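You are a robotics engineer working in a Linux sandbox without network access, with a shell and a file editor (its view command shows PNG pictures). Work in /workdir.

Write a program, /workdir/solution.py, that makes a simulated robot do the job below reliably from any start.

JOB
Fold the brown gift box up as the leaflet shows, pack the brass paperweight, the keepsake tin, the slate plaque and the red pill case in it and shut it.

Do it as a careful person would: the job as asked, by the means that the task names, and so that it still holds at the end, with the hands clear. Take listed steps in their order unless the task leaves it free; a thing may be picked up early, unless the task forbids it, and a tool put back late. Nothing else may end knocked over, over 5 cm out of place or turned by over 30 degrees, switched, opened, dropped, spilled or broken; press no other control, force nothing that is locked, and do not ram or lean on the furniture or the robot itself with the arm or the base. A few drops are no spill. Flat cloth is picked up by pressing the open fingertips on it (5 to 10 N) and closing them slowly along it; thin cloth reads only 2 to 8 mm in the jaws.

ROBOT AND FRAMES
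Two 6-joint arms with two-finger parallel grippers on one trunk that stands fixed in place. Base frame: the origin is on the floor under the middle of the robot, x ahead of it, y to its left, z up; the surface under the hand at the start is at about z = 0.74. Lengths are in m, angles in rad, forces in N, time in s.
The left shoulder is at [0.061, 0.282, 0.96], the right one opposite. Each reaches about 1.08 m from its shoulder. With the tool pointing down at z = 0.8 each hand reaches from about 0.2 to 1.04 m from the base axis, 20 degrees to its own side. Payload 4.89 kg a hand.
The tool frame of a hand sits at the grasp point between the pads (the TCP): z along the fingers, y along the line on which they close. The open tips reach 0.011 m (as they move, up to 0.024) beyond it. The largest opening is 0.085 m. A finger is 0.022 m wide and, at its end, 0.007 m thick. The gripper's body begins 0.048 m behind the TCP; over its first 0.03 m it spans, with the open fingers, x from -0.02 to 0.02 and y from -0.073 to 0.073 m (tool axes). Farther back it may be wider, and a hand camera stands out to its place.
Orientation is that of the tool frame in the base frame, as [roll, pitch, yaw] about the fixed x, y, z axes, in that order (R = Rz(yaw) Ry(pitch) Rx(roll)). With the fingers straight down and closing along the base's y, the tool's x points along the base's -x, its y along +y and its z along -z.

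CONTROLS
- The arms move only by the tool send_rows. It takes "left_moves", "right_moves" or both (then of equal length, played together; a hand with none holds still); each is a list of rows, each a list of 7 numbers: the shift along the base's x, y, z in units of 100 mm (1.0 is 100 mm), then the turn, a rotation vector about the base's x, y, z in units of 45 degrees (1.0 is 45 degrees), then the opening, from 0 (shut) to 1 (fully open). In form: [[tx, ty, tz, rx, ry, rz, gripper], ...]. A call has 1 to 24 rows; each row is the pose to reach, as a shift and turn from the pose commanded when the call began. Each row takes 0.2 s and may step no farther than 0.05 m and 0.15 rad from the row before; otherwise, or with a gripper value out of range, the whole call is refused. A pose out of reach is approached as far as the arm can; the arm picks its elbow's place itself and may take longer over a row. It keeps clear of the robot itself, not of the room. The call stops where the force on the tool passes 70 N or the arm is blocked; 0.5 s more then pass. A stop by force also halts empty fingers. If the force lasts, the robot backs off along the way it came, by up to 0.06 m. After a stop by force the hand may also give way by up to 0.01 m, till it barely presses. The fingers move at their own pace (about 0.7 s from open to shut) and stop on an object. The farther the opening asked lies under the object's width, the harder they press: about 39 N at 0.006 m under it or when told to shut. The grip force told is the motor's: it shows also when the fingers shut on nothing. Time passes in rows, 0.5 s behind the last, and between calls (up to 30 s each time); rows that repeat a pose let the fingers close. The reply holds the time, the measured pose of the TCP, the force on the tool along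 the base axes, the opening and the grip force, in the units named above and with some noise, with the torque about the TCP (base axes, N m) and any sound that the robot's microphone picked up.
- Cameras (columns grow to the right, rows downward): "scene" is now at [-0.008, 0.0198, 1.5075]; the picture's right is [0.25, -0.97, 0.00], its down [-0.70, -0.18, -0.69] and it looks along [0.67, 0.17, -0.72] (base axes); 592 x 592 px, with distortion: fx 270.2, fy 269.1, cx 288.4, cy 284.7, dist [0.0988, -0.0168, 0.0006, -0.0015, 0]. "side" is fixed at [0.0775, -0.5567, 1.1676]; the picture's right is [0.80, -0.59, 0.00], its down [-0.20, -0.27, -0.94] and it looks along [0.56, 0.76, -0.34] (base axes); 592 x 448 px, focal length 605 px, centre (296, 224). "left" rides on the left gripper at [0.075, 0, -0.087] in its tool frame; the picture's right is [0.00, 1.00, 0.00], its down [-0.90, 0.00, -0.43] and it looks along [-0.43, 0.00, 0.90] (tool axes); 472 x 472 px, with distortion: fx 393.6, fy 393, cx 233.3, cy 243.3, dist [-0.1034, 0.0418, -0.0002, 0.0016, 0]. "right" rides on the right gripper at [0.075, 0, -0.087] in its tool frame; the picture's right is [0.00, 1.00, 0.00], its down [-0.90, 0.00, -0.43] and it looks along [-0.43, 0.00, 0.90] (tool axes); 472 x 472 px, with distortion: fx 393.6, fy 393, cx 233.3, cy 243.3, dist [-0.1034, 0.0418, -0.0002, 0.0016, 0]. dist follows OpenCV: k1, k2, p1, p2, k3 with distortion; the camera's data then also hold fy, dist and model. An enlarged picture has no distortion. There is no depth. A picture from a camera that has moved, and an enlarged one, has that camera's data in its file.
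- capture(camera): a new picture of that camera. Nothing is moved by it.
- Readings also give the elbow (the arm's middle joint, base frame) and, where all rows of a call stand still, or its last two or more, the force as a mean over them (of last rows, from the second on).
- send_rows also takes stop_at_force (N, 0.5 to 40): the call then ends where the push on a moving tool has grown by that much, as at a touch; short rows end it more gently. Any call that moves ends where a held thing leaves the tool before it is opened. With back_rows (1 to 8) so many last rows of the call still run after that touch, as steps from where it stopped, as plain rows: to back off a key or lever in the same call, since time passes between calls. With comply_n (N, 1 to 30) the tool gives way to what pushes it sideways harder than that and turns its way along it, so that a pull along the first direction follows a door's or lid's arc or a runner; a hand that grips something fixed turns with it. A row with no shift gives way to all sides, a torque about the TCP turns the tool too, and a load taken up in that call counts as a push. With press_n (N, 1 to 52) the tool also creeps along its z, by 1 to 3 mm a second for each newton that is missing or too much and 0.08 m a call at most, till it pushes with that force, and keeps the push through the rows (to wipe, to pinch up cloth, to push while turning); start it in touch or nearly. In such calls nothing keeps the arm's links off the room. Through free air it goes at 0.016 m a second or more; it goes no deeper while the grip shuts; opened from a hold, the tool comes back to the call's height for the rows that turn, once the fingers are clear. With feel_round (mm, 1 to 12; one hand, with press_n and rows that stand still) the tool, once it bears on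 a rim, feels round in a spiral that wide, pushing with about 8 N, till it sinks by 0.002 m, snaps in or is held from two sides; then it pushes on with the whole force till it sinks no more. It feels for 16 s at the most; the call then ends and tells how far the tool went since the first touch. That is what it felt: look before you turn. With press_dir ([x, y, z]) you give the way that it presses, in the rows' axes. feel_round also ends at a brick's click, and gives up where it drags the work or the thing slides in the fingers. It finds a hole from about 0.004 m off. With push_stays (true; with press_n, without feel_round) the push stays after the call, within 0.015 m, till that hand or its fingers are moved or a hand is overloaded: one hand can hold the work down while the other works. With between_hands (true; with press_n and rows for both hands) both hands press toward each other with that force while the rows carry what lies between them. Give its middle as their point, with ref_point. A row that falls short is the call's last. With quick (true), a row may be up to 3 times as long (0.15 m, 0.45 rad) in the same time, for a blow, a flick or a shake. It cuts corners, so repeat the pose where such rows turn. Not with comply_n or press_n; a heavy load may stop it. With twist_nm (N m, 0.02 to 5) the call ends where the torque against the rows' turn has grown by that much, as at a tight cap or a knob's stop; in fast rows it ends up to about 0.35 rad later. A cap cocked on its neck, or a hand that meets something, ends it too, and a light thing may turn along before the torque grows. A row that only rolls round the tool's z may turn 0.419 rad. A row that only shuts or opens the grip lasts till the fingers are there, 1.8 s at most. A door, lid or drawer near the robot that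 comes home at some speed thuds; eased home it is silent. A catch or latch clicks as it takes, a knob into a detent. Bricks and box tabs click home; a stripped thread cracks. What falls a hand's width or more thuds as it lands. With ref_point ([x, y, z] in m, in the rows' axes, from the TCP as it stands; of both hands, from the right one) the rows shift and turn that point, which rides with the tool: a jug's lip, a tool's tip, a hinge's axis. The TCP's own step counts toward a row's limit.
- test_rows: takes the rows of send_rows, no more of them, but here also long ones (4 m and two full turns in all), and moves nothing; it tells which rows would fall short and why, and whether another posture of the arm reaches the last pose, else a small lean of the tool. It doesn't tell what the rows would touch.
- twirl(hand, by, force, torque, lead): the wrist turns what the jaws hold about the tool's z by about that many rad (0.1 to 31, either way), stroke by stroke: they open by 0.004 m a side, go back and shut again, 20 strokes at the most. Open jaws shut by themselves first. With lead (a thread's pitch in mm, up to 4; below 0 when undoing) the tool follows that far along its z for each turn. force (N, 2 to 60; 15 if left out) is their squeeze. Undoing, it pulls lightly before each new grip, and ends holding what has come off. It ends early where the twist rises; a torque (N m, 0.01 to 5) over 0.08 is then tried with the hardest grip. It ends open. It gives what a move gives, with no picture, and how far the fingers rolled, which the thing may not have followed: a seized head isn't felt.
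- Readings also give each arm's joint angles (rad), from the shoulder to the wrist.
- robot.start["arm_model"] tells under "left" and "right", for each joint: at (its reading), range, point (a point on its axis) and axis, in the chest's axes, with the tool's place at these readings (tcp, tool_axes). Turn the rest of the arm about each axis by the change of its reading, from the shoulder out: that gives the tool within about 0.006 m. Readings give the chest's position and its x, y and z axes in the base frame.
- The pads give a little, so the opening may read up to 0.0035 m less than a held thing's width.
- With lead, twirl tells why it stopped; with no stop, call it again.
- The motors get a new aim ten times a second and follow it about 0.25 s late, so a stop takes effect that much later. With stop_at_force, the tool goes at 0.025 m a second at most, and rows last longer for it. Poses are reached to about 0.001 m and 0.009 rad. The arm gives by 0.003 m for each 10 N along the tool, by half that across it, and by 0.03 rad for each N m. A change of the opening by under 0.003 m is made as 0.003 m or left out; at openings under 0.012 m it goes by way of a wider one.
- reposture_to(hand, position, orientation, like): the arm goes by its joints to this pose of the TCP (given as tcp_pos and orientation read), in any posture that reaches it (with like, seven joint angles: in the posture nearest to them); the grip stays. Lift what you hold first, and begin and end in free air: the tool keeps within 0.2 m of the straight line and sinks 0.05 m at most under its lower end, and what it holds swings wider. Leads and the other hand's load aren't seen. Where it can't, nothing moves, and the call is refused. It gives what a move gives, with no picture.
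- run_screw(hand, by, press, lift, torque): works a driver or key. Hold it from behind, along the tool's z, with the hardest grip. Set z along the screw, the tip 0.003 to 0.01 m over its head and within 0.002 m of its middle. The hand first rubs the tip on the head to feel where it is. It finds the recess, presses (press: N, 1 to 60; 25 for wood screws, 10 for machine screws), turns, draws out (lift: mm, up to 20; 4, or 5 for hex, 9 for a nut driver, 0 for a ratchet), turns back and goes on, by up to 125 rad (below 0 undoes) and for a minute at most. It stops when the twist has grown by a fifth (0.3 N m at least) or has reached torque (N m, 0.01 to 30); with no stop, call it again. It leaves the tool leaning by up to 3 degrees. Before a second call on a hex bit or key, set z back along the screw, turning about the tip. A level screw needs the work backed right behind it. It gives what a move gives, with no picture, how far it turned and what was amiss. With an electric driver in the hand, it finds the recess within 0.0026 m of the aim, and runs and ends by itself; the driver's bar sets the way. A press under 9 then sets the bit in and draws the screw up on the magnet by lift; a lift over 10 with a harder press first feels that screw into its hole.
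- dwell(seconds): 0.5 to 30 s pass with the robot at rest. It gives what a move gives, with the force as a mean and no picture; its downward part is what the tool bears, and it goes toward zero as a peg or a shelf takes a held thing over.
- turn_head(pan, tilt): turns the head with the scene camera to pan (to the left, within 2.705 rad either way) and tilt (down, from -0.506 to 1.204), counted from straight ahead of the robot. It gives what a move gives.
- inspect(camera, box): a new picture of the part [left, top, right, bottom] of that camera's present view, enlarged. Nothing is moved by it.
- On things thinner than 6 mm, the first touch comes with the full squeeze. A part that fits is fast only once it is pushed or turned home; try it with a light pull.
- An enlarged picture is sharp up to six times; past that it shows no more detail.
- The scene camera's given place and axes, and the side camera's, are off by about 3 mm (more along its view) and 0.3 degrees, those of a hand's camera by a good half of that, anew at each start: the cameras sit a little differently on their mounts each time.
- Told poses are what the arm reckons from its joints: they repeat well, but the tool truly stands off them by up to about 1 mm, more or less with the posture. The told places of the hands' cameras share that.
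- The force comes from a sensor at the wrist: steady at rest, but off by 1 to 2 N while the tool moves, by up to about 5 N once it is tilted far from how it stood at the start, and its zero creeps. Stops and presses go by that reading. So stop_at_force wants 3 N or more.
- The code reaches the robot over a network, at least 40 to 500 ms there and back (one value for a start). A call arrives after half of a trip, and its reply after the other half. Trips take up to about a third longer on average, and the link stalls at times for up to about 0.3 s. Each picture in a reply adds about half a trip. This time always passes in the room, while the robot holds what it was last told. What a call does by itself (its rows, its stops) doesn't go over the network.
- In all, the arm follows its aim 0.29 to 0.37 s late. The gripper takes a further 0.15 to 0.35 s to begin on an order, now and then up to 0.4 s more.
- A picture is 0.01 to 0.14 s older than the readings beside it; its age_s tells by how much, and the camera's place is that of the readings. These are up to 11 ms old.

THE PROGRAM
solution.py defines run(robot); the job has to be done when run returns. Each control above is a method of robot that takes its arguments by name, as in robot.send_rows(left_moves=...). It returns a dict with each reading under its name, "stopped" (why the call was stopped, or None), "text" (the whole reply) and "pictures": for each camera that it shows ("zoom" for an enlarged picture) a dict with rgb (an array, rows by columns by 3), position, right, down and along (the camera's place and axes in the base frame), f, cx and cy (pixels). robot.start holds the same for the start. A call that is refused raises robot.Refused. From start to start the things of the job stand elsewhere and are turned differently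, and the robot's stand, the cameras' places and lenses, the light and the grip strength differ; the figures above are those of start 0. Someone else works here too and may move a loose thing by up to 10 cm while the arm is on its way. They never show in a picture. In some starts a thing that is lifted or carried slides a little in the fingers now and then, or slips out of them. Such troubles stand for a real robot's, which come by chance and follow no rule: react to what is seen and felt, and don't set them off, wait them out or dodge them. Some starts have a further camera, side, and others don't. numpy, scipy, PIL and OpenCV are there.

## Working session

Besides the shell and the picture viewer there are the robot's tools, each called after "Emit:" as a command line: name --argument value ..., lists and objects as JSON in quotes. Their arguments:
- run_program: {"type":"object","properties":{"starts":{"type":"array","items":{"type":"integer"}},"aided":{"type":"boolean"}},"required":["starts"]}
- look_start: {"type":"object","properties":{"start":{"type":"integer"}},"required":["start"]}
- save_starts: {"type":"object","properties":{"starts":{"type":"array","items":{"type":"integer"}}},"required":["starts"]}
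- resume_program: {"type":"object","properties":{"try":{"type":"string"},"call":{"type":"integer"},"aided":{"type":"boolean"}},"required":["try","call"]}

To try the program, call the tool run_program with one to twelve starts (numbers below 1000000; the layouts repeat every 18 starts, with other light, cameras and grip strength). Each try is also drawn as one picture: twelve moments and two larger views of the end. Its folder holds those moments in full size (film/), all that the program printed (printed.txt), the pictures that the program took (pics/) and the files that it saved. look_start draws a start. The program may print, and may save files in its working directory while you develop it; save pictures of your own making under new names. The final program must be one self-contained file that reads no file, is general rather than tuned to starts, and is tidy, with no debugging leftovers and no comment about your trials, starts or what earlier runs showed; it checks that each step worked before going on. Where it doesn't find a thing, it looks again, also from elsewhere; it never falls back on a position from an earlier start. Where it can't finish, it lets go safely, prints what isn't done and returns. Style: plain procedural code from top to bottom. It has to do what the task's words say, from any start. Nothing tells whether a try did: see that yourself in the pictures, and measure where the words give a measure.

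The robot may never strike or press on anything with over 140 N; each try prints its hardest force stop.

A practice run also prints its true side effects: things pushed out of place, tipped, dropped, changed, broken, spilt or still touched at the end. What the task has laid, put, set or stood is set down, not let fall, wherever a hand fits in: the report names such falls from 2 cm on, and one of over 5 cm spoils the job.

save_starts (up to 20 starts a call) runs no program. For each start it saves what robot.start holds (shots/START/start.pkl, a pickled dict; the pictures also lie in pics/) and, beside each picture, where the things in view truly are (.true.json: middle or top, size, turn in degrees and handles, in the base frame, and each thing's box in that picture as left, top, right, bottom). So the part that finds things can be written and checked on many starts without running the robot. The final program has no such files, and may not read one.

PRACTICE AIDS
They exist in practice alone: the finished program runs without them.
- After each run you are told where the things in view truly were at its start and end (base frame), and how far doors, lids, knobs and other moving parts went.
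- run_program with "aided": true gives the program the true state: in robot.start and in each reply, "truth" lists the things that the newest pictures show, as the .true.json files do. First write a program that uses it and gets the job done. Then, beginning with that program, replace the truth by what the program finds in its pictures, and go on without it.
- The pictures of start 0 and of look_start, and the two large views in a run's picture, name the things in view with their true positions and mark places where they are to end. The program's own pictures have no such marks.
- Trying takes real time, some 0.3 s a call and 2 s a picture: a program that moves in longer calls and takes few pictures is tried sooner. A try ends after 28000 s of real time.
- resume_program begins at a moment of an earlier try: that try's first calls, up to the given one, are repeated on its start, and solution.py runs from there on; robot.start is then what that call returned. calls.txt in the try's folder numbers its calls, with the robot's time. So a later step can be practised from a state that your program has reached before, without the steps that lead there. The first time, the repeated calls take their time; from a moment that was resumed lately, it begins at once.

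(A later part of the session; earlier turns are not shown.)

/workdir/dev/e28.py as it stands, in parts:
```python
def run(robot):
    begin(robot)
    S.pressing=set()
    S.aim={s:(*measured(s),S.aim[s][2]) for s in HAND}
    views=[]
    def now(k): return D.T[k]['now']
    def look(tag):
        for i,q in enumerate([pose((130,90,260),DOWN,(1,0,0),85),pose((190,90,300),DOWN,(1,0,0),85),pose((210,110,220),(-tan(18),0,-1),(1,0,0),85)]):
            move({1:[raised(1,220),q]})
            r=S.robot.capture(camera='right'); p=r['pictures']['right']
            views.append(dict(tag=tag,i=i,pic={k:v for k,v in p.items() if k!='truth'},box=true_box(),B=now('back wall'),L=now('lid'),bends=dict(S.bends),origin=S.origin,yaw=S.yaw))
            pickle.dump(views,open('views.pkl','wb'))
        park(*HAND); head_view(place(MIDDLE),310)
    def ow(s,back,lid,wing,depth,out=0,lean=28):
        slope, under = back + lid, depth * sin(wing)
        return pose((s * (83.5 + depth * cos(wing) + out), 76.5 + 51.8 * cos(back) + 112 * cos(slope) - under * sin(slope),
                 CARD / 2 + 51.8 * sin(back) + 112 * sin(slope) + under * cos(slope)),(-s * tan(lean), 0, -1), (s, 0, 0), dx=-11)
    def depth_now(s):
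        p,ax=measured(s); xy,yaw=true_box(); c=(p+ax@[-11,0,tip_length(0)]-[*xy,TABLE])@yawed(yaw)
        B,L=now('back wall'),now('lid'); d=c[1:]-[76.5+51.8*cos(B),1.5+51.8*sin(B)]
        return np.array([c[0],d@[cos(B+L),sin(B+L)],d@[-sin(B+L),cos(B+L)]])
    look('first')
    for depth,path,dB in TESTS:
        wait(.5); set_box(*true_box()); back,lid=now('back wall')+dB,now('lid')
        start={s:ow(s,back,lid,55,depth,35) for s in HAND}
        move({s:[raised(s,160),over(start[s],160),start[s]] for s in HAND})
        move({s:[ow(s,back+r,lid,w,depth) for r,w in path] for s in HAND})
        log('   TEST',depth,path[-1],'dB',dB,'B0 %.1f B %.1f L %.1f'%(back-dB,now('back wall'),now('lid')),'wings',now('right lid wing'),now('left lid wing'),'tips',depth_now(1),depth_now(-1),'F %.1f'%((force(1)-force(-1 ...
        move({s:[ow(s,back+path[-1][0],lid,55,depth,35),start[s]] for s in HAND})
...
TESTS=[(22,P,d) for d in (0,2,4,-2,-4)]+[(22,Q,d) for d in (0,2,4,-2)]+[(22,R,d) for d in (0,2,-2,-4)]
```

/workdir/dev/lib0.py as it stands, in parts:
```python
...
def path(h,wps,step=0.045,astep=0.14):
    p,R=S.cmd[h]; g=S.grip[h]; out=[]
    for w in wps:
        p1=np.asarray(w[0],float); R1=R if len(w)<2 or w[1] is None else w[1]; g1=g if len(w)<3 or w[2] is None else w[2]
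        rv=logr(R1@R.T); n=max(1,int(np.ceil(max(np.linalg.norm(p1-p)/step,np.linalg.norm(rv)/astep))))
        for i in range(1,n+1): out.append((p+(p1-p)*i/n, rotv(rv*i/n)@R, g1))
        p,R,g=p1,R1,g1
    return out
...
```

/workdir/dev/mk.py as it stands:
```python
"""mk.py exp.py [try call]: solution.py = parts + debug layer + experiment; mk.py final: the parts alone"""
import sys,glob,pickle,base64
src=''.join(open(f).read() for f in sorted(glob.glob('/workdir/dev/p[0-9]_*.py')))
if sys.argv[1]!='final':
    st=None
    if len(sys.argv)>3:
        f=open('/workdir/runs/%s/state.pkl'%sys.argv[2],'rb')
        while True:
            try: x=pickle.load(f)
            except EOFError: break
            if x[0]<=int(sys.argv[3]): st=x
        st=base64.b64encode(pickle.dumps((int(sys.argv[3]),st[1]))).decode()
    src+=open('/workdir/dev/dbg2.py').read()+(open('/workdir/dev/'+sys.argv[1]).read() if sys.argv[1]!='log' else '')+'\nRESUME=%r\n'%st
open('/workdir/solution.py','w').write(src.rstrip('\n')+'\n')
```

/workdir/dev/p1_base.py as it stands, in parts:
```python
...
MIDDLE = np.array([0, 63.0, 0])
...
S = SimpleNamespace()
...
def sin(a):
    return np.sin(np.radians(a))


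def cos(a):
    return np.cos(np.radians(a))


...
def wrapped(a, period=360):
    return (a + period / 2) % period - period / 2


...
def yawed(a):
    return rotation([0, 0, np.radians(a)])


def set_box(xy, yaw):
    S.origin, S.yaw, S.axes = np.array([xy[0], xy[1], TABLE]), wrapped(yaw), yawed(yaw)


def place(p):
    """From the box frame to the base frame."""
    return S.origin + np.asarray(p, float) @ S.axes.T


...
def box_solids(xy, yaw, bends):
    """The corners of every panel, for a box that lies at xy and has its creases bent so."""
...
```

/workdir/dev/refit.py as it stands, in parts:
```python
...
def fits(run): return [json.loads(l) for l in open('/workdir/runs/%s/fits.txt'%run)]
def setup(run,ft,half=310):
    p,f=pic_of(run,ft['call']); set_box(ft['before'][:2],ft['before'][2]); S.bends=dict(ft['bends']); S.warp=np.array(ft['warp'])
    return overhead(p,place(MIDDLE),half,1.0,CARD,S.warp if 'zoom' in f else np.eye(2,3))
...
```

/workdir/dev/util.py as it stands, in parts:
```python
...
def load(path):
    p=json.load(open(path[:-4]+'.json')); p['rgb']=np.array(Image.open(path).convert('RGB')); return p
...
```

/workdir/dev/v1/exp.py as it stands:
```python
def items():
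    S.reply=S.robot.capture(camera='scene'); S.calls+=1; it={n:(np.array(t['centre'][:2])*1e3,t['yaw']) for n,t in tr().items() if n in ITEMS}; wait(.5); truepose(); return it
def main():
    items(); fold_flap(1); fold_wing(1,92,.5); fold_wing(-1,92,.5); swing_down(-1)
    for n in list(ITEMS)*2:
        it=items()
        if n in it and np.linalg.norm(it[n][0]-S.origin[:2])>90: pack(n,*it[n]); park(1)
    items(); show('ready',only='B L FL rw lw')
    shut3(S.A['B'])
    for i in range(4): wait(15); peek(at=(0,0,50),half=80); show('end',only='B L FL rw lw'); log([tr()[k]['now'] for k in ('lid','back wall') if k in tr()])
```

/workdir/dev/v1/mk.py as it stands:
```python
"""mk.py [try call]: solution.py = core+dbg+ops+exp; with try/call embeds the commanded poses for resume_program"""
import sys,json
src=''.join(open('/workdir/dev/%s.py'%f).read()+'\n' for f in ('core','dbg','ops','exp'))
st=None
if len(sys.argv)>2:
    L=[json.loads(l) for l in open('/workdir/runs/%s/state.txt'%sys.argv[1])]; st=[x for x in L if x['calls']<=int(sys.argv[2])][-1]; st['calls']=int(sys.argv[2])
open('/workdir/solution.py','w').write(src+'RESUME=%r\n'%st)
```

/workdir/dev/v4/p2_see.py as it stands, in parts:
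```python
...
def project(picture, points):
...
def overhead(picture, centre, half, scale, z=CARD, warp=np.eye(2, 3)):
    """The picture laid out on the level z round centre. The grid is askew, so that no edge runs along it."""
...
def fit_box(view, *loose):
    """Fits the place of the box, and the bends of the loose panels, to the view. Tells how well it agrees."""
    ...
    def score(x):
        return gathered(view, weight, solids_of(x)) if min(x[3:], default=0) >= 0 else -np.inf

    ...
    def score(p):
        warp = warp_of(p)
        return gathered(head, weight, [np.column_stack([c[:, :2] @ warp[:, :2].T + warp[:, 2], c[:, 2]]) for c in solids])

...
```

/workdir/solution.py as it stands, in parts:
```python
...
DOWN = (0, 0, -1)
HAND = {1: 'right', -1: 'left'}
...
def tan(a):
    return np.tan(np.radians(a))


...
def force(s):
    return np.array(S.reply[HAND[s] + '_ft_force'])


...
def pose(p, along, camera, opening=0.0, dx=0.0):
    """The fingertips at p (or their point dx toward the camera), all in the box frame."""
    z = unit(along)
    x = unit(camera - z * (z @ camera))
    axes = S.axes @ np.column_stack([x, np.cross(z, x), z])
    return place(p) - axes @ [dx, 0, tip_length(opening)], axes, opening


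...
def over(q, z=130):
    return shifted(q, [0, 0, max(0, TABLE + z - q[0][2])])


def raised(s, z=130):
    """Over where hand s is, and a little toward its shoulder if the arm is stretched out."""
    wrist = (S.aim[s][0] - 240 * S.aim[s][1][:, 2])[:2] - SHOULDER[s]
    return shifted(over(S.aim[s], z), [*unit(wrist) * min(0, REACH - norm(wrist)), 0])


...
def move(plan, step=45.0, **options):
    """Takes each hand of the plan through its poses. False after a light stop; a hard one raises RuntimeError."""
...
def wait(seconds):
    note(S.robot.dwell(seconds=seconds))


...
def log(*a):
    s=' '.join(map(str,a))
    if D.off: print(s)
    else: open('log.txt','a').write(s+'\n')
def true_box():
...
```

```bash
cd /workdir; cat > /tmp/vfit.py <<'EOF'
import sys,glob,pickle
for f in sorted(glob.glob('/workdir/dev/p[0-9]_*.py')): exec(compile(open(f).read(),f,'exec'))
def point(xy,yaw,B,L): return np.array([*xy,0])+yawed(yaw)@[0,76.5+51.8*cos(B)+112*cos(B+L),51.8*sin(B)+112*sin(B+L)]
ims=[]
for fn in sys.argv[1:]:
  for v in pickle.load(open(fn,'rb')):
    for loose,st in ((('back wall',),{'lid':v['L']}),(('back wall','lid'),{'back wall':45,'lid':20}),(('lid','back wall'),{'back wall':45,'lid':20})):
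        S.bends={**v['bends'],**st}; set_box(v['origin'][:2],v['yaw'])
        view=overhead(v['pic'],place(MIDDLE),310,1.0)
        a=fit_box(view,*loose)
        xy,yaw=v['box']; d=(point(S.origin[:2],S.yaw,S.bends['back wall'],S.bends['lid'])-point(xy,yaw,v['B'],v['L']))@yawed(yaw); sl=v['B']+v['L']
        print(v['tag'],v['i'],loose,'a %.2f'%a,'B %.1f(%.1f) L %.1f(%.1f)'%(S.bends['back wall'],v['B'],S.bends['lid'],v['L']),'box',((S.origin[:2]-xy)@yawed(yaw)[:2,:2]).round(1),'%.1f'%(S.yaw-yaw),'pt u %.1f along %.1f normal %.1f'%(d[0],d[1]*cos(sl)+d[2]*sin(sl),-d[1]*sin(sl)+d[2]*cos(sl)))
    im=np.ascontiguousarray(np.asarray(v['pic']['rgb'],np.uint8)[...,::-1])
    for c in box_solids(S.origin,S.yaw,S.bends): cv2.polylines(im,[cv2.convexHull(project(v['pic'],c).astype(np.int32))],True,(0,0,255),1)
    ims.append(im)
ims+=[ims[0]*0]*(-len(ims)%3)
cv2.imwrite('/tmp/v.png',np.vstack([np.hstack(ims[i:i+3]) for i in range(0,len(ims),3)]))
EOF
python3 /tmp/vfit.py runs/060_start146/views.pkl
```

```text
first 0 ('back wall',) a 0.81 B 37.0(36.1) L 0.1(0.1) box [-0.5 -0.8] 0.3 pt u -1.7 along -0.7 normal 3.1
first 0 ('back wall', 'lid') a 0.66 B 27.2(36.1) L 12.8(0.1) box [-0.5 -0.8] 1.3 pt u -5.1 along -1.6 normal -0.0
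first 0 ('lid', 'back wall') a 0.77 B 38.5(36.1) L 0.0(0.1) box [-0.7 -0.1] -0.5 pt u 1.1 along -0.2 normal 6.7
first 1 ('back wall',) a 0.82 B 36.5(36.1) L 0.1(0.1) box [-0.8 -0.1] 0.2 pt u -1.4 along -0.1 normal 1.2
first 1 ('back wall', 'lid') a 0.69 B 27.5(36.1) L 12.0(0.1) box [-1.   0.9] 1.3 pt u -5.8 along -0.1 normal -1.8
first 1 ('lid', 'back wall') a 0.79 B 38.2(36.1) L 0.0(0.1) box [-0.5  0.1] -0.8 pt u 2.2 along -0.0 normal 5.9
first 2 ('back wall',) a 0.84 B 36.5(36.1) L 0.1(0.1) box [-0.5 -1.3] 0.6 pt u -2.7 along -1.1 normal 1.9
first 2 ('back wall', 'lid') a 0.69 B 24.8(36.1) L 17.2(0.1) box [-0.7 -2.1] 1.8 pt u -7.3 along -3.4 normal 2.4
first 2 ('lid', 'back wall') a 0.77 B 38.2(36.1) L 0.0(0.1) box [-0.2 -1.3] -0.9 pt u 2.9 along -1.2 normal 6.8
```

View /tmp/v.png

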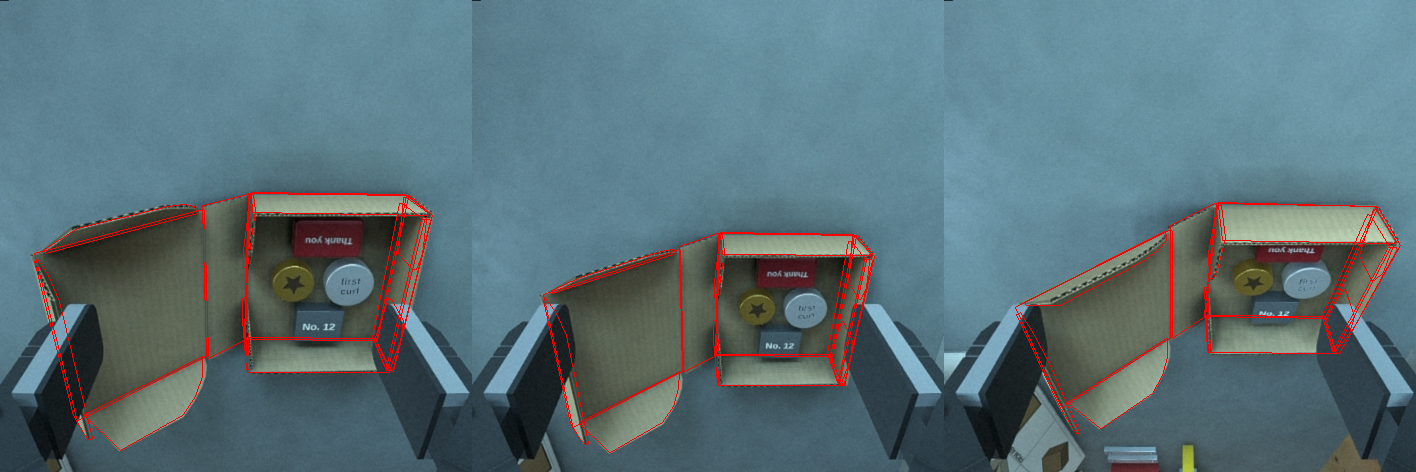

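```bash
cd /workdir; python3 - <<'EOF'
import pickle
print({k:round(float(x),1) for k,x in pickle.load(open('runs/060_start146/views.pkl','rb'))[0]['bends'].items()})
s=open('dev/e28.py').read()
s=s.replace("[pose((130,90,260),DOWN,(1,0,0),85),pose((190,90,300),DOWN,(1,0,0),85),pose((210,110,220),(-tan(18),0,-1),(1,0,0),85)]","[pose((50,80,320),DOWN,(1,0,0),85),pose((170,80,300),(-tan(20),0,-1),(1,0,0),85),pose((120,80,320),(-tan(10),0,-1),(1,0,0),85)]")
s=s.replace("move({1:[raised(1,220),q]})","move({1:[raised(1,260),q]})")
a=s.index("    for depth,path,dB in TESTS:"); 
s=s[:a]+'''    def grab(depth,path,dB,goals=()):
        wait(.5); set_box(*true_box()); back,lid=now('back wall')+dB,now('lid')
        start={s:ow(s,back,lid,55,depth,35) for s in HAND}
        move({s:[raised(s,160),over(start[s],160),start[s]] for s in HAND})
        move({s:[ow(s,back+r,lid,w,depth) for r,w in path] for s in HAND})
        def tell(): log('   TEST',depth,path[-1],'dB',dB,'B0 %.1f B %.1f L %.1f'%(back-dB,now('back wall'),now('lid')),'wings',now('right lid wing'),now('left lid wing'),'tips',depth_now(1),depth_now(-1),'F %.1f'%((force(1)-force(-1))@S.axes[:,0]))
        tell(); here=(back+path[-1][0],lid)
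        for g in goals:
            move({s:[ow(s,*b,path[-1][1],depth) for b in np.linspace(here,g,8)[1:]] for s in HAND}); here=g; tell()
        move({s:[ow(s,*here,98,depth,45)]+([] if goals else [start[s]]) for s in HAND})
        if goals: move({s:[raised(s,190)] for s in HAND})
    for d in (4,5.5,-5.5): grab(22,R,d)
    for d in (0,4,5.5,-4,-5.5): grab(22,U,d)
    grab(22,R,0,[(93,22)]); look('half')
    for d in (3,-3): grab(22,R,d)
    grab(22,R,0,[(93,22),(93,56)]); look('most')
    for d in (0,3,-3): grab(22,((0,50),(2,65),(4,80),(6,98)),d)
R=((0,50),(5,65),(9,80),(12,98))
U=((0,50),(8,65),(14,80),(17,98))
'''
open('dev/e29.py','w').write(s)
EOF
python3 dev/mk.py e29.py 053_start146 244; python3 -c "import ast;ast.parse(open('solution.py').read())"; grep -h 'fit#.*[rl]w=' runs/053_*/log.txt runs/045_*/log.txt | sed 's/.*err//' | tr '\n' ';' | cut -c1-1500
```

```text
{'back wall': 36.2, 'right back ear': 85.0, 'right front ear': 85.0, 'right side': 88.0, 'left back ear': 85.0, 'left front ear': 85.0, 'left side': 88.0, 'inner wall': 90.0, 'front wall': 90.0, 'wall top': 90.0, 'floor': 0.5, 'left wing': 54.5, 'right wing': 55.0, 'flap': 90.0, 'lid': 0.0}
 [ 0.  -1.4] 0.1 lw=54(51.1); [ 0.2 -2.4] 0.1 rw=56(52.1); [-0.4 -1.9] 0.1 lw=54(52.1); [ 1.  -2.4] 0.6 rw=55(54.2); [-1.6 -0.7] -0.2 lw=54(51.7); [-0.5 -1.6] 0.1 rw=55(53.1); [ 0.5 -1.2] 0.0 lw=54(51.6); [ 1.  -1.2] 0.2 rw=56(53.2); [0.4 0.6] 0.1 lw=54(51.5); [-0.5  0.5] 0.1 rw=52(52.4); [-0.3 -0.9] -0.1 lw=54(51.8); [ 0.5 -0.2] 0.2 rw=54(52.1); [-1.6 -1. ] -0.2 lw=56(51.5); [-1.1 -0.9] -0.0 rw=54(53.1); [-0.2  1.1] -0.1 lw=53(51.9); [0.6 0.8] 0.3 rw=53(52.5); [-0.7 -2.4] 0.1 lw=55(51.3); [-0.3 -2.9] 0.3 rw=53(52.3); [-1.  -1.1] 0.0 lw=56(52.0); [ 0.3 -1.1] 0.2 rw=54(52.6); [ 0.3 -1.2] 0.4 lw=54(50.4); [-0.2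 -0.4] 0.0 rw=54(52.8); [-0.1 -0.9] 0.1 lw=55(51.7); [-0.2 -1.2] -0.2 rw=53(50.9); [-0.3 -1.1] 0.0 lw=53(51.1); [-1.4 -1.7] -0.1 rw=54(53.0);
```

Emit:
resume_program --try "053_start146" --call 244 --aided true

```text
start 146: the program ran to its end; ended at 701 s after 89 calls; force stops 0; side effects: none; picture: runs/061_start146/film.png
truly, at the start (base frame, m): brown gift box middle [0.534, 0.082, 0.741], turned -95.0 degrees; brass paperweight middle [0.603, -0.203, 0.748], turned 76.0 degrees; brown gift box inside top [0.536, 0.082, 0.743], turned -95.0 degrees; keepsake tin middle [0.497, -0.188, 0.749], turned -98.0 degrees; slate plaque middle [0.695, -0.197, 0.748], turned -159.0 degrees; red pill case middle [0.77, -0.308, 0.748], turned -66.0 degrees; blue column middle [0.598, -0.51, 0.767], turned -90.0 degrees; gold star middle [0.488, -0.53, 0.77], turned -90.0 degrees; wide foot ring middle [0.648, -0.565, 0.747], turned -90.0 degrees; silver collar middle [0.563, -0.57, 0.746], turned -90.0 degrees; brown gift box left side middle [0.543, 0.194, 0.741], turned to -0.0 degrees (shut 90.0, open 0.0); brown gift box left front ear middle [0.441, 0.202, 0.741], turned to -0.0 degrees (shut 90.0, open 0.0); brown gift box left back ear middle [0.644, 0.186, 0.741], turned to 0.0 degrees (shut 90.0, open 0.0); award plinth middle [0.6, -0.665, 0.798], turned -90.0 degrees; brown gift box front wall middle [0.432, 0.091, 0.741], turned to -0.0 degrees (shut 90.0, open 0.0); brown gift box back wall middle [0.636, 0.074, 0.741], turned to -0.0 degrees (shut 90.0, open 0.0)
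truly, at the end (base frame, m): brown gift box middle [0.462, 0.061, 0.741], turned -93.0 degrees; brass paperweight middle [0.495, 0.06, 0.751], turned 2.0 degrees; brown gift box inside top [0.464, 0.061, 0.743], turned -93.0 degrees; keepsake tin middle [0.437, 0.065, 0.752], turned 178.0 degrees; slate plaque middle [0.467, 0.114, 0.751], turned 176.0 degrees; red pill case middle [0.461, 0.013, 0.751], turned -4.0 degrees; brown gift box left lid wing middle [0.467, 0.144, 0.808], turned to 87.6 degrees (shut 90.0, open 0.0); brown gift box right lid wing middle [0.458, -0.022, 0.808], turned to 87.6 degrees (shut 90.0, open 0.0); brown gift box left side middle [0.467, 0.148, 0.767], turned to 89.6 degrees (shut 90.0, open 0.0); brown gift box right side middle [0.457, -0.025, 0.767], turned to 89.6 degrees (shut 90.0, open 0.0); brown gift box left front ear middle [0.392, 0.122, 0.767], turned to 89.6 degrees (shut 90.0, open 0.0); brown gift box right front ear middle [0.386, 0.008, 0.767], turned to 89.6 degrees (shut 90.0, open 0.0); brown gift box lid flap middle [0.401, 0.064, 0.837], turned to 91.2 degrees (shut 90.0, open 0.0); brown gift box lid middle [0.474, 0.061, 0.824], turned to 63.3 degrees (shut 90.0, open 0.0); brown gift box left back ear middle [0.538, 0.115, 0.767], turned to 90.0 degrees (shut 90.0, open 0.0); brown gift box right back ear middle [0.532, -0.001, 0.767], turned to 90.0 degrees (shut 90.0, open 0.0)
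truly, parts that move: brown gift box left side turns from 90 (shut) to 0 (open) degrees: -0 at the start, -0 to 89.8 on the way, 89.6 at the end; brown gift box left front ear turns from 90 (shut) to 0 (open) degrees: -0 at the start, -0 to 89.6 on the way, 89.6 at the end; brown gift box left back ear turns from 90 (shut) to 0 (open) degrees: 0 at the start, 0 to 90 on the way, 90 at the end; brown gift box front wall turns from 90 (shut) to 0 (open) degrees: -0 at the start, -0 to 89.5 on the way, 89.5 at the end; brown gift box back wall turns from 90 (shut) to 0 (open) degrees: -0 at the start, -0 to 90.1 on the way, 90.1 at the end; brown gift box left lid wing turns from 90 (shut) to 0 (open) degrees: 51.6 at the start, 51.6 to 92.9 on the way, 87.6 at the end; brown gift box lid flap turns from 90 (shut) to 0 (open) degrees: 91.2 at the start, 91.2 to 91.2 on the way, 91.2 at the end; brown gift box right lid wing turns from 90 (shut) to 0 (open) degrees: 53.1 at the start, 53.1 to 95.1 on the way, 87.6 at the end
```

```bash
cd /workdir; grep TEST runs/061_start146/log.txt | cut -c1-220
```

```text
   TEST 22 (12, 98) dB 4 B0 36.1 B 49.8 L 0.4 wings 94.7 92.4 tips [ 80.3 110.8  28.4] [-82.6 110.6  28.1] F 7.8
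   TEST 22 (12, 98) dB 5.5 B0 36.4 B 30.6 L -1.1 wings 53.5 52.0 tips [80.1 89.1 86.3] [-80.9  89.8  85.7] F -0.3
   TEST 22 (12, 98) dB -5.5 B0 30.6 B 45.8 L 1.2 wings 53.6 52.4 tips [ 79.3 113.1  -8.2] [-81.8 113.3  -8.1] F 1.0
   TEST 22 (17, 98) dB 0 B0 37.0 B 55.2 L 0.6 wings 92.4 91.8 tips [ 82.2 112.3  19.2] [-82.7 112.1  18.1] F 10.9
   TEST 22 (17, 98) dB 4 B0 35.9 B 53.0 L 0.5 wings 93.7 91.8 tips [ 81.  110.8  32.9] [-82.5 110.5  32.1] F 6.3
   TEST 22 (17, 98) dB 5.5 B0 35.8 B 37.8 L 0.3 wings 53.5 52.2 tips [81.1 95.9 76.4] [-80.7  95.9  75.8] F -1.1
   TEST 22 (17, 98) dB -4 B0 37.8 B 55.2 L 1.0 wings 85.1 83.5 tips [ 83.4 113.4   9.1] [-84.5 113.4   8. ] F 17.4
   TEST 22 (17, 98) dB -5.5 B0 36.1 B 53.1 L 1.2 wings 76.7 75.6 tips [ 83.8 113.2   4.8] [-84.7 113.3   4. ] F 19.4
   TEST 22 (12, 98) dB 0 B0 36.7 B 49.5 L 0.1 wings 92.5 91.3 tips [ 82.6 112.3  20.4] [-82.3 112.8  19.3] F 9.8
   TEST 22 (12, 98) dB 0 B0 36.7 B 49.5 L 22.6 wings 94.0 92.4 tips [ 81.9  69.9 127.9] [-82.1  69.8 126.2] F 7.9
   TEST 22 (12, 98) dB 3 B0 33.9 B 48.0 L 6.0 wings 94.5 92.0 tips [ 81.6 111.5  24.3] [-81.8 112.   23.3] F 8.5
   TEST 22 (12, 98) dB -3 B0 39.9 B 57.4 L 8.8 wings 53.9 52.8 tips [ 80.4 112.7  -7.3] [-81.5 112.   -8.6] F -0.3
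   TEST 22 (12, 98) dB 0 B0 39.3 B 53.8 L 6.9 wings 90.8 91.8 tips [ 82.5 112.5  15.1] [-82.7 112.6  14.7] F 13.1
   TEST 22 (12, 98) dB 0 B0 39.3 B 53.8 L 26.8 wings 93.1 92.2 tips [ 82.1  85.9 114. ] [-82.5  86.  112.5] F 11.9
   TEST 22 (12, 98) dB 0 B0 39.3 B 53.8 L 60.6 wings 95.1 92.9 tips [ 81.4 102.9 105.3] [-82.5 102.6 104.5] F 10.8
   TEST 22 (6, 98) dB 0 B0 90.1 B 90.1 L 61.5 wings 92.5 92.3 tips [ 81.7 113.7  33.9] [-81.9 113.3  34.3] F 5.2
   TEST 22 (6, 98) dB 3 B0 90.1 B 90.1 L 62.4 wings 92.9 92.8 tips [ 81.4 115.1  40.4] [-81.4 111.9  39.6] F 4.5
   TEST 22 (6, 98) dB -3 B0 90.1 B 90.1 L 63.6 wings 93.6 92.1 tips [ 81.7 113.2  26.9] [-82.2 111.8  25.6] F 7.3
```

```bash
cd /workdir; cat > /tmp/vfit.py <<'EOF'
import sys,glob,pickle,time
for f in sorted(glob.glob('/workdir/dev/p[0-9]_*.py')): exec(compile(open(f).read(),f,'exec'))
def point(xy,yaw,B,L): return np.array([*xy,0])+yawed(yaw)@[0,76.5+51.8*cos(B)+112*cos(B+L),51.8*sin(B)+112*sin(B+L)]
ims=[]
for fn in sys.argv[1:]:
  for v in pickle.load(open(fn,'rb')):
    S.bends=dict(v['bends']); set_box(v['origin'][:2],v['yaw']); t=time.time()
    view=overhead(v['pic'],place(MIDDLE),310,1.0)
    sc={}
    def fitted(lid):
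        S.bends['lid']=lid; sc[lid]=round(fit_box(view,'back wall'),2); return sc[lid]
    a=fitted(max(range(0,65,8),key=fitted))
    for k in range(2):
        xy,yaw=v['box']; d=(point(S.origin[:2],S.yaw,S.bends['back wall'],S.bends['lid'])-point(xy,yaw,v['B'],v['L']))@yawed(yaw); sl=v['B']+v['L']
        print(v['tag'],v['i'],'a %.2f'%a,'B %.1f(%.1f) L %.1f(%.1f)'%(S.bends['back wall'],v['B'],S.bends['lid'],v['L']),'box',((S.origin[:2]-xy)@yawed(yaw)[:2,:2]).round(1),'%.1f'%(S.yaw-yaw),'pt u %.1f along %.1f normal %.1f'%(d[0],d[1]*cos(sl)+d[2]*sin(sl),-d[1]*sin(sl)+d[2]*cos(sl)),list(map(float,sc.values())) if k==0 else '%.1fs'%(time.time()-t))
        if k==0: a=fit_box(view,'back wall','lid')
    im=np.ascontiguousarray(np.asarray(v['pic']['rgb'],np.uint8)[...,::-1])
    for c in box_solids(S.origin,S.yaw,S.bends): cv2.polylines(im,[cv2.convexHull(project(v['pic'],c).astype(np.int32))],True,(0,0,255),1)
    ims.append(im)
ims+=[ims[0]*0]*(-len(ims)%3)
cv2.imwrite('/tmp/v.png',np.vstack([np.hstack(ims[i:i+3]) for i in range(0,len(ims),3)]))
EOF
python3 /tmp/vfit.py runs/061_start146/views.pkl
```

```text
first 0 a 0.92 B 37.5(36.1) L 0.0(0.1) box [-0.5 -0.3] 0.1 pt u -0.7 along -0.3 normal 4.0 [0.9200000166893005, 0.8700000047683716, 0.7599999904632568, 0.6600000262260437, 0.5199999809265137, 0.5199999809265137, 0.4000000059604645, 0.3100000023841858, 0.30000001192092896]
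first 0 a 0.92 B 37.5(36.1) L 0.0(0.1) box [-0.5 -0.3] 0.1 pt u -0.7 along -0.3 normal 4.0 1.6s
first 1 a 0.88 B 38.5(36.1) L 0.0(0.1) box [0.  0.4] -0.6 pt u 2.1 along 0.2 normal 6.4 [0.8799999952316284, 0.8299999833106995, 0.699999988079071, 0.5899999737739563, 0.5199999809265137, 0.47999998927116394, 0.36000001430511475, 0.27000001072883606, 0.23000000417232513]
first 1 a 0.88 B 38.5(36.1) L 0.0(0.1) box [0.  0.4] -0.6 pt u 2.1 along 0.2 normal 6.4 1.6s
first 2 a 0.93 B 36.8(36.1) L 0.0(0.1) box [-0.7 -0.6] 0.3 pt u -2.0 along -0.5 normal 2.0 [0.9300000071525574, 0.8600000143051147, 0.7699999809265137, 0.6700000166893005, 0.5699999928474426, 0.4699999988079071, 0.38999998569488525, 0.3100000023841858, 0.28999999165534973]
first 2 a 0.93 B 36.8(36.1) L 0.0(0.1) box [-0.7 -0.6] 0.3 pt u -2.0 along -0.5 normal 2.0 1.6s
half 0 a 0.96 B 38.5(33.9) L 0.0(5.5) box [-0.  -0.5] -0.1 pt u 0.2 along -0.2 normal 2.7 [0.9599999785423279, 0.9200000166893005, 0.8299999833106995, 0.7099999785423279, 0.5699999928474426, 0.4300000071525574, 0.41999998688697815, 0.3499999940395355, 0.4099999964237213]
half 0 a 0.96 B 38.5(33.9) L 0.0(5.5) box [-0.  -0.5] -0.1 pt u 0.2 along -0.2 normal 2.7 1.6s
half 1 a 0.94 B 39.2(33.9) L 0.0(5.5) box [0.7 0.3] -0.2 pt u 1.6 along 0.5 normal 4.4 [0.9399999976158142, 0.9100000262260437, 0.7900000214576721, 0.6299999952316284, 0.5600000023841858, 0.47999998927116394, 0.38999998569488525, 0.2800000011920929, 0.23000000417232513]
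half 1 a 0.94 B 39.2(33.9) L 0.0(5.5) box [0.7 0.3] -0.2 pt u 1.6 along 0.5 normal 4.4 1.7s
half 2 a 0.95 B 38.8(33.9) L 0.0(5.5) box [-0.  0.] -0.1 pt u 0.2 along 0.2 normal 3.1 [0.949999988079071, 0.9300000071525574, 0.8500000238418579, 0.7300000190734863, 0.6000000238418579, 0.47999998927116394, 0.4000000059604645, 0.33000001311302185, 0.3400000035762787]
half 2 a 0.95 B 38.8(33.9) L 0.0(5.5) box [-0.  0.] -0.1 pt u 0.2 along 0.2 normal 3.1 1.6s
most 0 a 0.73 B 92.0(90.1) L 64.0(60.8) box [-5.3 -1.7] 0.1 pt u -5.3 along 2.5 normal 11.6 [0.46000000834465027, 0.23000000417232513, 0.25, 0.27000001072883606, 0.41999998688697815, 0.44999998807907104, 0.44999998807907104, 0.6299999952316284, 0.7300000190734863]
most 0 a 0.74 B 92.0(90.1) L 64.2(60.8) box [-5.3 -1.7] 0.1 pt u -5.3 along 2.4 normal 12.1 1.6s
most 1 a 0.94 B 88.0(90.1) L 64.0(60.8) box [-1. -3.] 0.3 pt u -0.9 along 0.9 normal 2.7 [0.47999998927116394, 0.4699999988079071, 0.5099999904632568, 0.46000000834465027, 0.3799999952316284, 0.49000000953674316, 0.5699999928474426, 0.8399999737739563, 0.9399999976158142]
most 1 a 0.96 B 88.0(90.1) L 62.8(60.8) box [-0.  -2.7] 0.7 pt u 0.2 along 0.7 normal 0.1 1.7s
most 2 a 0.95 B 87.8(90.1) L 64.0(60.8) box [-2.5 -2.8] 0.5 pt u -2.4 along 0.5 normal 2.0 [0.6000000238418579, 0.550000011920929, 0.3799999952316284, 0.4099999964237213, 0.4300000071525574, 0.49000000953674316, 0.5699999928474426, 0.8299999833106995, 0.949999988079071]
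most 2 a 0.95 B 87.5(90.1) L 63.8(60.8) box [-2.  -2.8] 0.6 pt u -1.8 along 0.3 normal 0.9 1.6s
```

View /tmp/v.png

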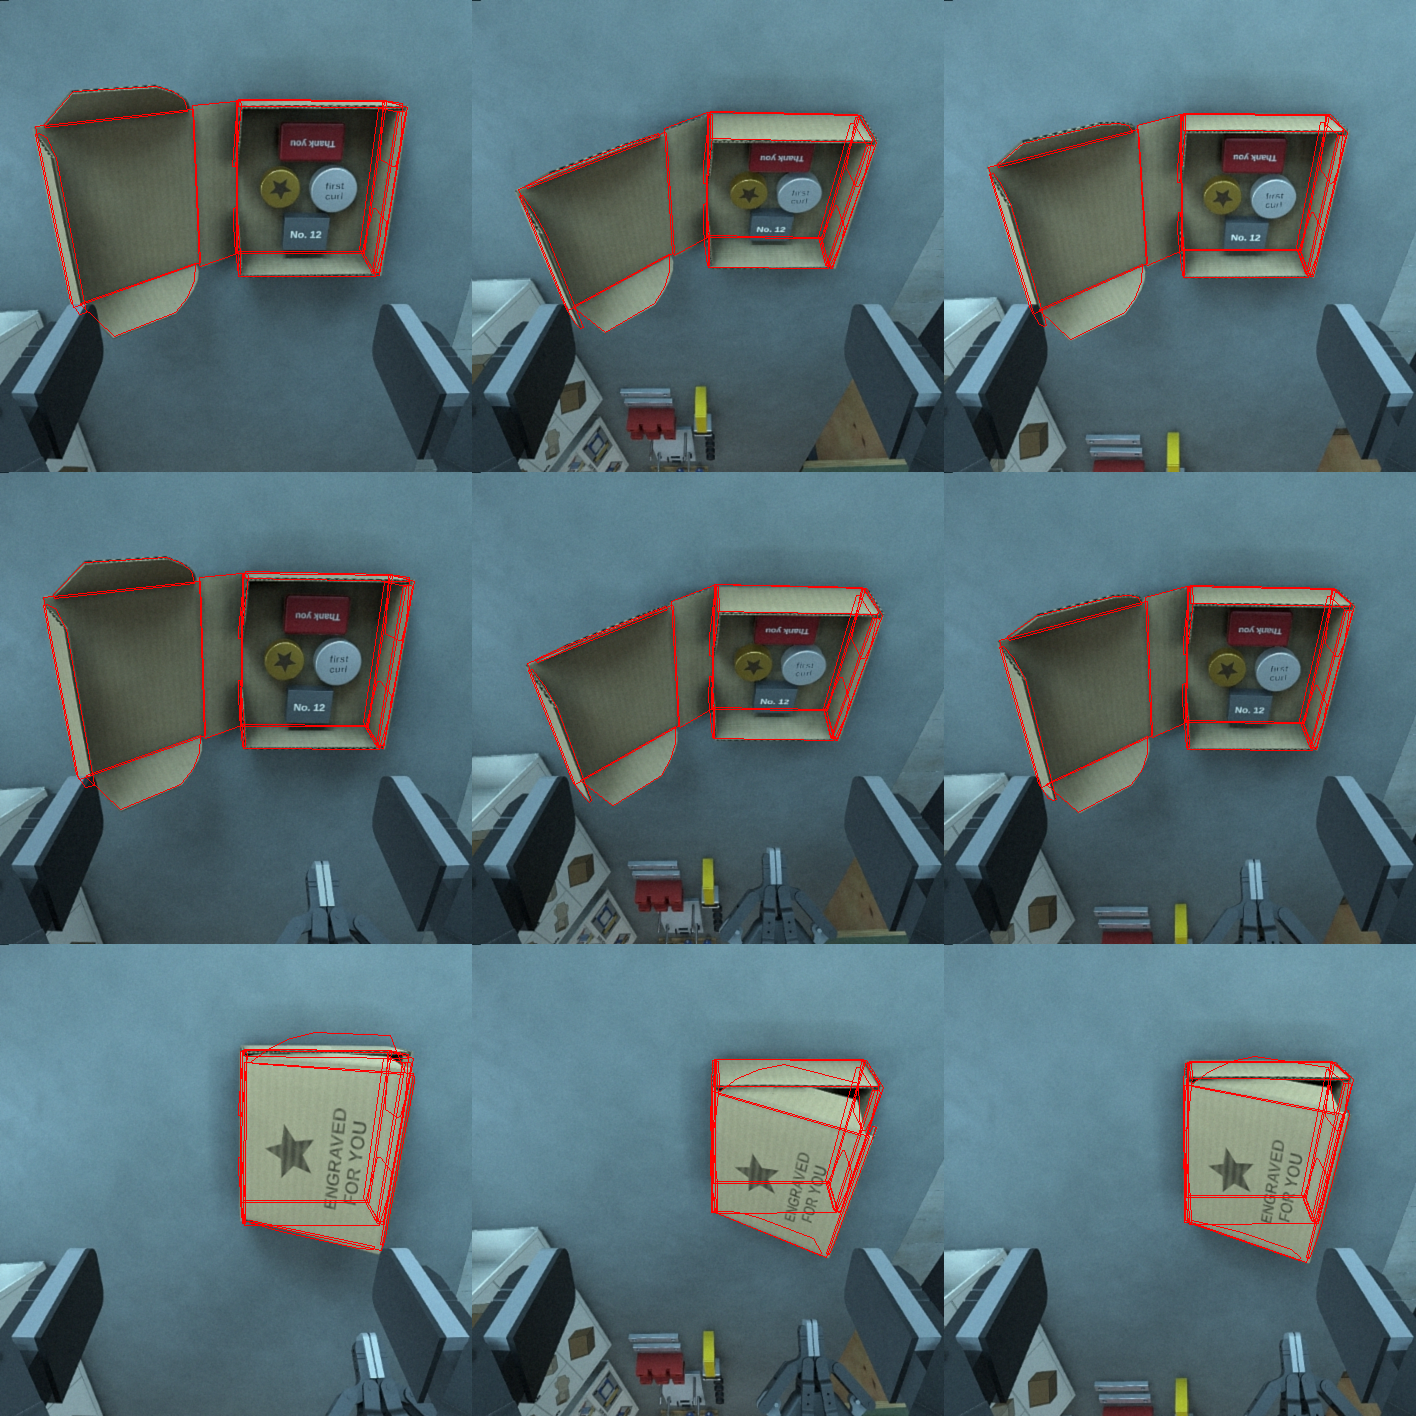

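```bash
cd /workdir; cat dev/refit.py; cat > /tmp/nm.py <<'EOF'
from scipy.optimize import minimize
_bf=best_fit
def best_fit(score,values,steps):
    values=_bf(score,values,steps)
    simplex=np.vstack([values,values+np.diag(steps)/4])
    return minimize(lambda x:-score(x),values,method='Nelder-Mead',options=dict(initial_simplex=simplex,xatol=.05,fatol=np.inf,maxfev=400)).x
EOF
sed -i "s#^def point#exec(open('/tmp/nm.py').read())\ndef point#; s#list(map(float,sc.values())) if k==0 else ##" /tmp/vfit.py; python3 /tmp/vfit.py runs/061_start146/views.pkl runs/060_start146/views.pkl
```

```text
import sys,glob,json; sys.path.insert(0,'/workdir/dev')
import util
for f in sorted(glob.glob('/workdir/dev/p[0-9]_*.py')): exec(compile(open(f).read(),f,'exec'))
np.set_printoptions(suppress=True,precision=1,linewidth=200)
def pic_of(run,call):
    cs=[int(l.split()[0]) for l in open('/workdir/runs/%s/calls.txt'%run) if l.split()[-1] in('capture','inspect')]
    fs=sorted((x for x in glob.glob('/workdir/runs/%s/pics/*.png'%run) if '/000_' not in x),key=lambda x:int(x.split('/')[-1].split('_')[0]))
    f=fs[cs.index(call)-len(cs)]; p=util.load(f)
    for k in ('position','right','down','along'): p[k]=np.array(p[k])
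    return p,f
def fits(run): return [json.loads(l) for l in open('/workdir/runs/%s/fits.txt'%run)]
def setup(run,ft,half=310):
    p,f=pic_of(run,ft['call']); set_box(ft['before'][:2],ft['before'][2]); S.bends=dict(ft['bends']); S.warp=np.array(ft['warp'])
    return overhead(p,place(MIDDLE),half,1.0,CARD,S.warp if 'zoom' in f else np.eye(2,3))
def show(view,path='/tmp/a.png'):
    m=silhouette(view,box_solids(S.origin,S.yaw,S.bends)); w=card_weight(view,m)
    a=view.rgb.astype(np.uint8)[...,::-1].copy(); b=cv2.cvtColor(((w+1)*127).astype(np.uint8),cv2.COLOR_GRAY2BGR)
    for i in (a,b): cv2.drawContours(i,cv2.findContours(m,cv2.RETR_LIST,cv2.CHAIN_APPROX_NONE)[0],-1,(0,255,0),1)
    im=np.hstack([a,b])[::-1]
    if path: cv2.imwrite(path,im)
    return im
if __name__=='__main__':
  import time
  for run in sys.argv[1:]:
    for ft in fits(run):
        if ft['loose']:
            v=setup(run,ft); t=time.time()
            for n in ft['loose']: S.bends[n]=0
            a=fit_box(v,*ft['loose'])
            print(run,ft['call'],'%.2f'%a,S.origin[:2]-ft['true'][:2] if ft['true'] else '',[(n,round(S.bends[n]),ft['now'].get(n)) for n in ft['loose']],'%.1fs'%(time.time()-t))
first 0 a 0.93 B 37.0(36.1) L 0.0(0.1) box [-0.2 -0.7] 0.3 pt u -1.2 along -0.6 normal 2.8 2.4s
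first 0 a 0.93 B 37.0(36.1) L 0.0(0.1) box [-0.2 -0.7] 0.3 pt u -1.2 along -0.6 normal 2.8 2.6s
first 1 a 0.93 B 36.7(36.1) L 0.0(0.1) box [-0.2 -0. ] 0.6 pt u -2.2 along -0.0 normal 1.5 2.3s
first 1 a 0.93 B 36.7(36.1) L 0.0(0.1) box [-0.2 -0. ] 0.6 pt u -2.2 along -0.0 normal 1.5 2.6s
first 2 a 0.93 B 36.4(36.1) L 0.0(0.1) box [-0.7 -0.7] 0.5 pt u -2.6 along -0.6 normal 1.0 2.2s
first 2 a 0.93 B 36.4(36.1) L 0.0(0.1) box [-0.7 -0.7] 0.5 pt u -2.6 along -0.6 normal 1.0 2.5s
half 0 a 0.96 B 38.3(33.9) L 0.0(5.5) box [ 0.3 -0.6] 0.1 pt u -0.2 along -0.2 normal 2.1 2.4s
half 0 a 0.96 B 38.2(33.9) L 0.1(5.5) box [ 0.3 -0.6] 0.1 pt u -0.1 along -0.2 normal 2.1 2.7s
half 1 a 0.95 B 38.5(33.9) L 0.0(5.5) box [ 0.4 -0.2] 0.1 pt u -0.0 along 0.1 normal 2.6 2.4s
half 1 a 0.95 B 38.0(33.9) L 0.9(5.5) box [ 0.2 -0.1] 0.0 pt u 0.0 along 0.2 normal 2.6 2.6s
half 2 a 0.96 B 38.3(33.9) L 0.0(5.5) box [ 0.2 -0.3] 0.1 pt u -0.3 along -0.0 normal 1.9 2.3s
half 2 a 0.96 B 38.2(33.9) L 0.0(5.5) box [ 0.2 -0.3] 0.1 pt u -0.3 along -0.0 normal 1.9 2.6s
most 0 a 0.73 B 92.6(90.1) L 64.0(60.8) box [-5.7 -1.3] -0.2 pt u -5.8 along 2.5 normal 12.8 2.2s
most 0 a 0.73 B 92.6(90.1) L 64.0(60.8) box [-5.7 -1.3] -0.2 pt u -5.8 along 2.5 normal 12.8 2.4s
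most 1 a 0.95 B 87.1(90.1) L 64.0(60.8) box [-0.4 -3.5] 0.9 pt u -0.1 along 0.6 normal 0.8 2.2s
most 1 a 0.97 B 89.2(90.1) L 61.8(60.8) box [-0.3 -1.8] 0.8 pt u -0.0 along 0.9 normal 0.9 2.5s
most 2 a 0.95 B 87.3(90.1) L 64.0(60.8) box [-1.9 -3.1] 0.8 pt u -1.6 along 0.5 normal 1.2 2.2s
most 2 a 0.96 B 87.6(90.1) L 63.7(60.8) box [-1.9 -2.9] 0.8 pt u -1.7 along 0.5 normal 1.0 2.4s
first 0 a 0.83 B 37.2(36.1) L 0.0(0.1) box [-0.6 -0.7] 0.1 pt u -1.1 along -0.6 normal 3.5 2.2s
first 0 a 0.81 B 37.2(36.1) L 0.0(0.1) box [-0.6 -0.7] 0.1 pt u -1.1 along -0.6 normal 3.5 2.5s
first 1 a 0.83 B 37.2(36.1) L 0.0(0.1) box [-0.6 -0.1] -0.1 pt u -0.2 along -0.1 normal 3.0 2.1s
first 1 a 0.82 B 37.2(36.1) L 0.0(0.1) box [-0.6 -0.1] -0.1 pt u -0.2 along -0.1 normal 3.0 2.4s
first 2 a 0.85 B 36.7(36.1) L 0.0(0.1) box [-0.3 -1.2] 0.5 pt u -2.1 along -1.0 normal 2.3 2.3s
first 2 a 0.83 B 36.7(36.1) L 0.0(0.1) box [-0.3 -1.2] 0.5 pt u -2.1 along -1.0 normal 2.3 2.5s
```

```bash
cd /workdir; cat > /tmp/cmp.py <<'EOF'
import sys; sys.argv=sys.argv[:1]
__name__='x'
exec(open('/workdir/dev/refit.py').read())
import multiprocessing as mp,os,pickle
old=best_fit
exec(open('/tmp/nm.py').read()); new=best_fit
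def one(run):
    global best_fit
    out=[]
    for ft in fits(run):
        if not ft['true'] or np.allclose(ft['warp'],np.eye(2,3)): continue
        row=[]
        try:
            for bf in (old,new):
                best_fit=bf
                v=setup(run,ft)
                for n in ft['loose']:
                    S.bends[n]=ft['bends'][n]+3 if n in('back wall','lid') else 0
                a=fit_box(v,*ft['loose'])
                e=(S.origin[:2]-ft['true'][:2])@S.axes[:2,:2]
                tr=[ft['now'].get('back wall' if n=='floor' else n) for n in ft['loose']]
                row.append([a,*e,wrapped(S.yaw-ft['true'][2]),(S.bends[ft['loose'][0]]-tr[0]) if tr and tr[0] is not None else np.nan])
        except Exception as ex: continue
        out.append((run,ft['call'],tuple(ft['loose']),row))
    return out
runs=sorted(os.path.basename(d) for d in glob.glob('/workdir/runs/045_*')+glob.glob('/workdir/runs/053_*'))
R=[x for r in runs for x in one(r)]
pickle.dump(R,open('/tmp/R.pkl','wb'))
for k in sorted({x[2] for x in R}):
    A=np.array([x[3] for x in R if x[2]==k],float); A=A[A[:,0,0]>.6]
    print(k,len(A))
    for i in (0,1): print('    ','old new'.split()[i],'mean',np.nanmean(A[:,i],0).round(2).tolist(),'sd',np.nanstd(A[:,i],0).round(2).tolist()[1:],'max',np.nanmax(abs(A[:,i]),0).round(1).tolist()[1:])
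EOF
time python3 /tmp/cmp.py 2>&1 | grep -v -i 'warn\|for i in\|var = '
```

```text
() 153
     old mean [0.85, 0.01, -0.36, -0.03, nan] sd [1.08, 1.43, 0.28, nan] max [4.5, 6.1, 0.8, nan]
     new mean [0.86, -0.05, -0.37, -0.04, nan] sd [1.05, 1.43, 0.25, nan] max [4.3, 6.0, 0.8, nan]
('back wall',) 82
     old mean [0.88, -0.5, -1.36, -0.16, -0.13] sd [0.87, 1.24, 0.33, 0.76] max [2.2, 3.8, 0.9, 2.0]
     new mean [0.89, -0.86, -1.37, -0.3, -0.04] sd [0.85, 1.2, 0.32, 0.67] max [2.5, 3.7, 1.0, 1.9]
('back wall', 'floor') 13
     old mean [0.88, 0.0, -1.37, -0.06, nan] sd [0.92, 1.17, 0.43, nan] max [2.1, 3.3, 0.8, nan]
     new mean [0.89, -0.57, -1.48, -0.3, nan] sd [1.1, 1.17, 0.42, nan] max [2.2, 3.3, 0.9, nan]
('flap',) 12
     old mean [0.7, 2.88, 0.97, 0.57, 32.3] sd [1.56, 1.57, 0.2, 33.3] max [5.0, 2.8, 1.0, 103.7]
     new mean [0.7, 2.95, 0.95, 0.59, 31.31] sd [1.23, 1.58, 0.24, 31.82] max [5.3, 2.9, 1.0, 105.6]
('floor',) 65
     old mean [0.85, -0.25, -0.57, 0.04, 0.22] sd [0.71, 1.07, 0.21, 0.32] max [2.2, 3.2, 0.6, 1.3]
     new mean [0.85, -0.23, -0.46, 0.05, 0.18] sd [0.7, 0.79, 0.2, 0.14] max [2.2, 2.1, 0.6, 0.6]
('floor', 'back wall') 13
     old mean [0.88, -0.91, -0.17, -0.12, 0.02] sd [0.64, 0.77, 0.21, 0.07] max [2.2, 1.9, 0.6, 0.2]
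     new mean [0.88, -0.93, -0.45, -0.15, 0.07] sd [0.68, 0.83, 0.19, 0.07] max [2.4, 2.2, 0.5, 0.3]
('front wall',) 27
     old mean [0.88, -0.68, -0.08, -0.13, -0.08] sd [0.75, 0.96, 0.18, 0.52] max [2.4, 1.9, 0.6, 1.2]
     new mean [0.88, -0.72, -0.09, -0.16, -0.07] sd [0.73, 0.93, 0.18, 0.59] max [2.3, 1.9, 0.5, 1.1]
('inner wall',) 14
     old mean [0.87, -0.49, 0.24, -0.14, 42.45] sd [0.76, 0.94, 0.21, 22.6] max [2.2, 1.7, 0.6, 63.5]
     new mean [0.88, -0.51, 0.2, -0.14, 46.62] sd [0.8, 1.0, 0.2, 20.21] max [2.6, 2.1, 0.6, 64.4]
('left side',) 14
     old mean [0.91, -0.38, 0.04, 0.06, 1.05] sd [0.6, 0.79, 0.12, 0.48] max [1.6, 1.5, 0.4, 2.0]
     new mean [0.91, -0.42, 0.07, 0.05, 1.05] sd [0.57, 0.87, 0.13, 0.38] max [1.6, 1.6, 0.3, 1.7]
('left wing',) 13
     old mean [0.89, -0.38, -0.96, 0.02, 2.72] sd [0.66, 0.88, 0.15, 0.94] max [1.6, 2.4, 0.4, 4.5]
     new mean [0.89, -0.32, -0.97, 0.04, 2.61] sd [0.58, 0.86, 0.14, 0.94] max [1.4, 2.5, 0.4, 4.3]
('lid', 'back wall') 13
     old mean [0.83, 1.94, -0.19, 0.18, -3.82] sd [2.47, 2.12, 0.37, 4.4] max [7.6, 4.5, 1.0, 14.2]
     new mean [0.85, 1.76, -0.58, 0.07, -3.02] sd [2.57, 2.49, 0.22, 5.36] max [7.5, 5.8, 0.5, 16.6]
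('right side',) 14
     old mean [0.86, -0.15, -0.08, 0.11, 1.23] sd [0.54, 0.87, 0.13, 0.28] max [1.4, 1.8, 0.4, 1.8]
     new mean [0.86, -0.14, -0.1, 0.09, 1.23] sd [0.58, 0.82, 0.14, 0.21] max [1.4, 1.7, 0.4, 1.6]
('right wing',) 13
     old mean [0.79, -0.03, -1.13, 0.13, 1.32] sd [0.71, 1.06, 0.2, 0.88] max [1.4, 2.9, 0.6, 3.4]
     new mean [0.79, 0.12, -1.25, 0.22, 1.01] sd [0.85, 1.03, 0.21, 1.17] max [2.1, 3.0, 0.5, 3.2]
real	3m6.356s
user	3m1.357s
sys	0m4.530s
```

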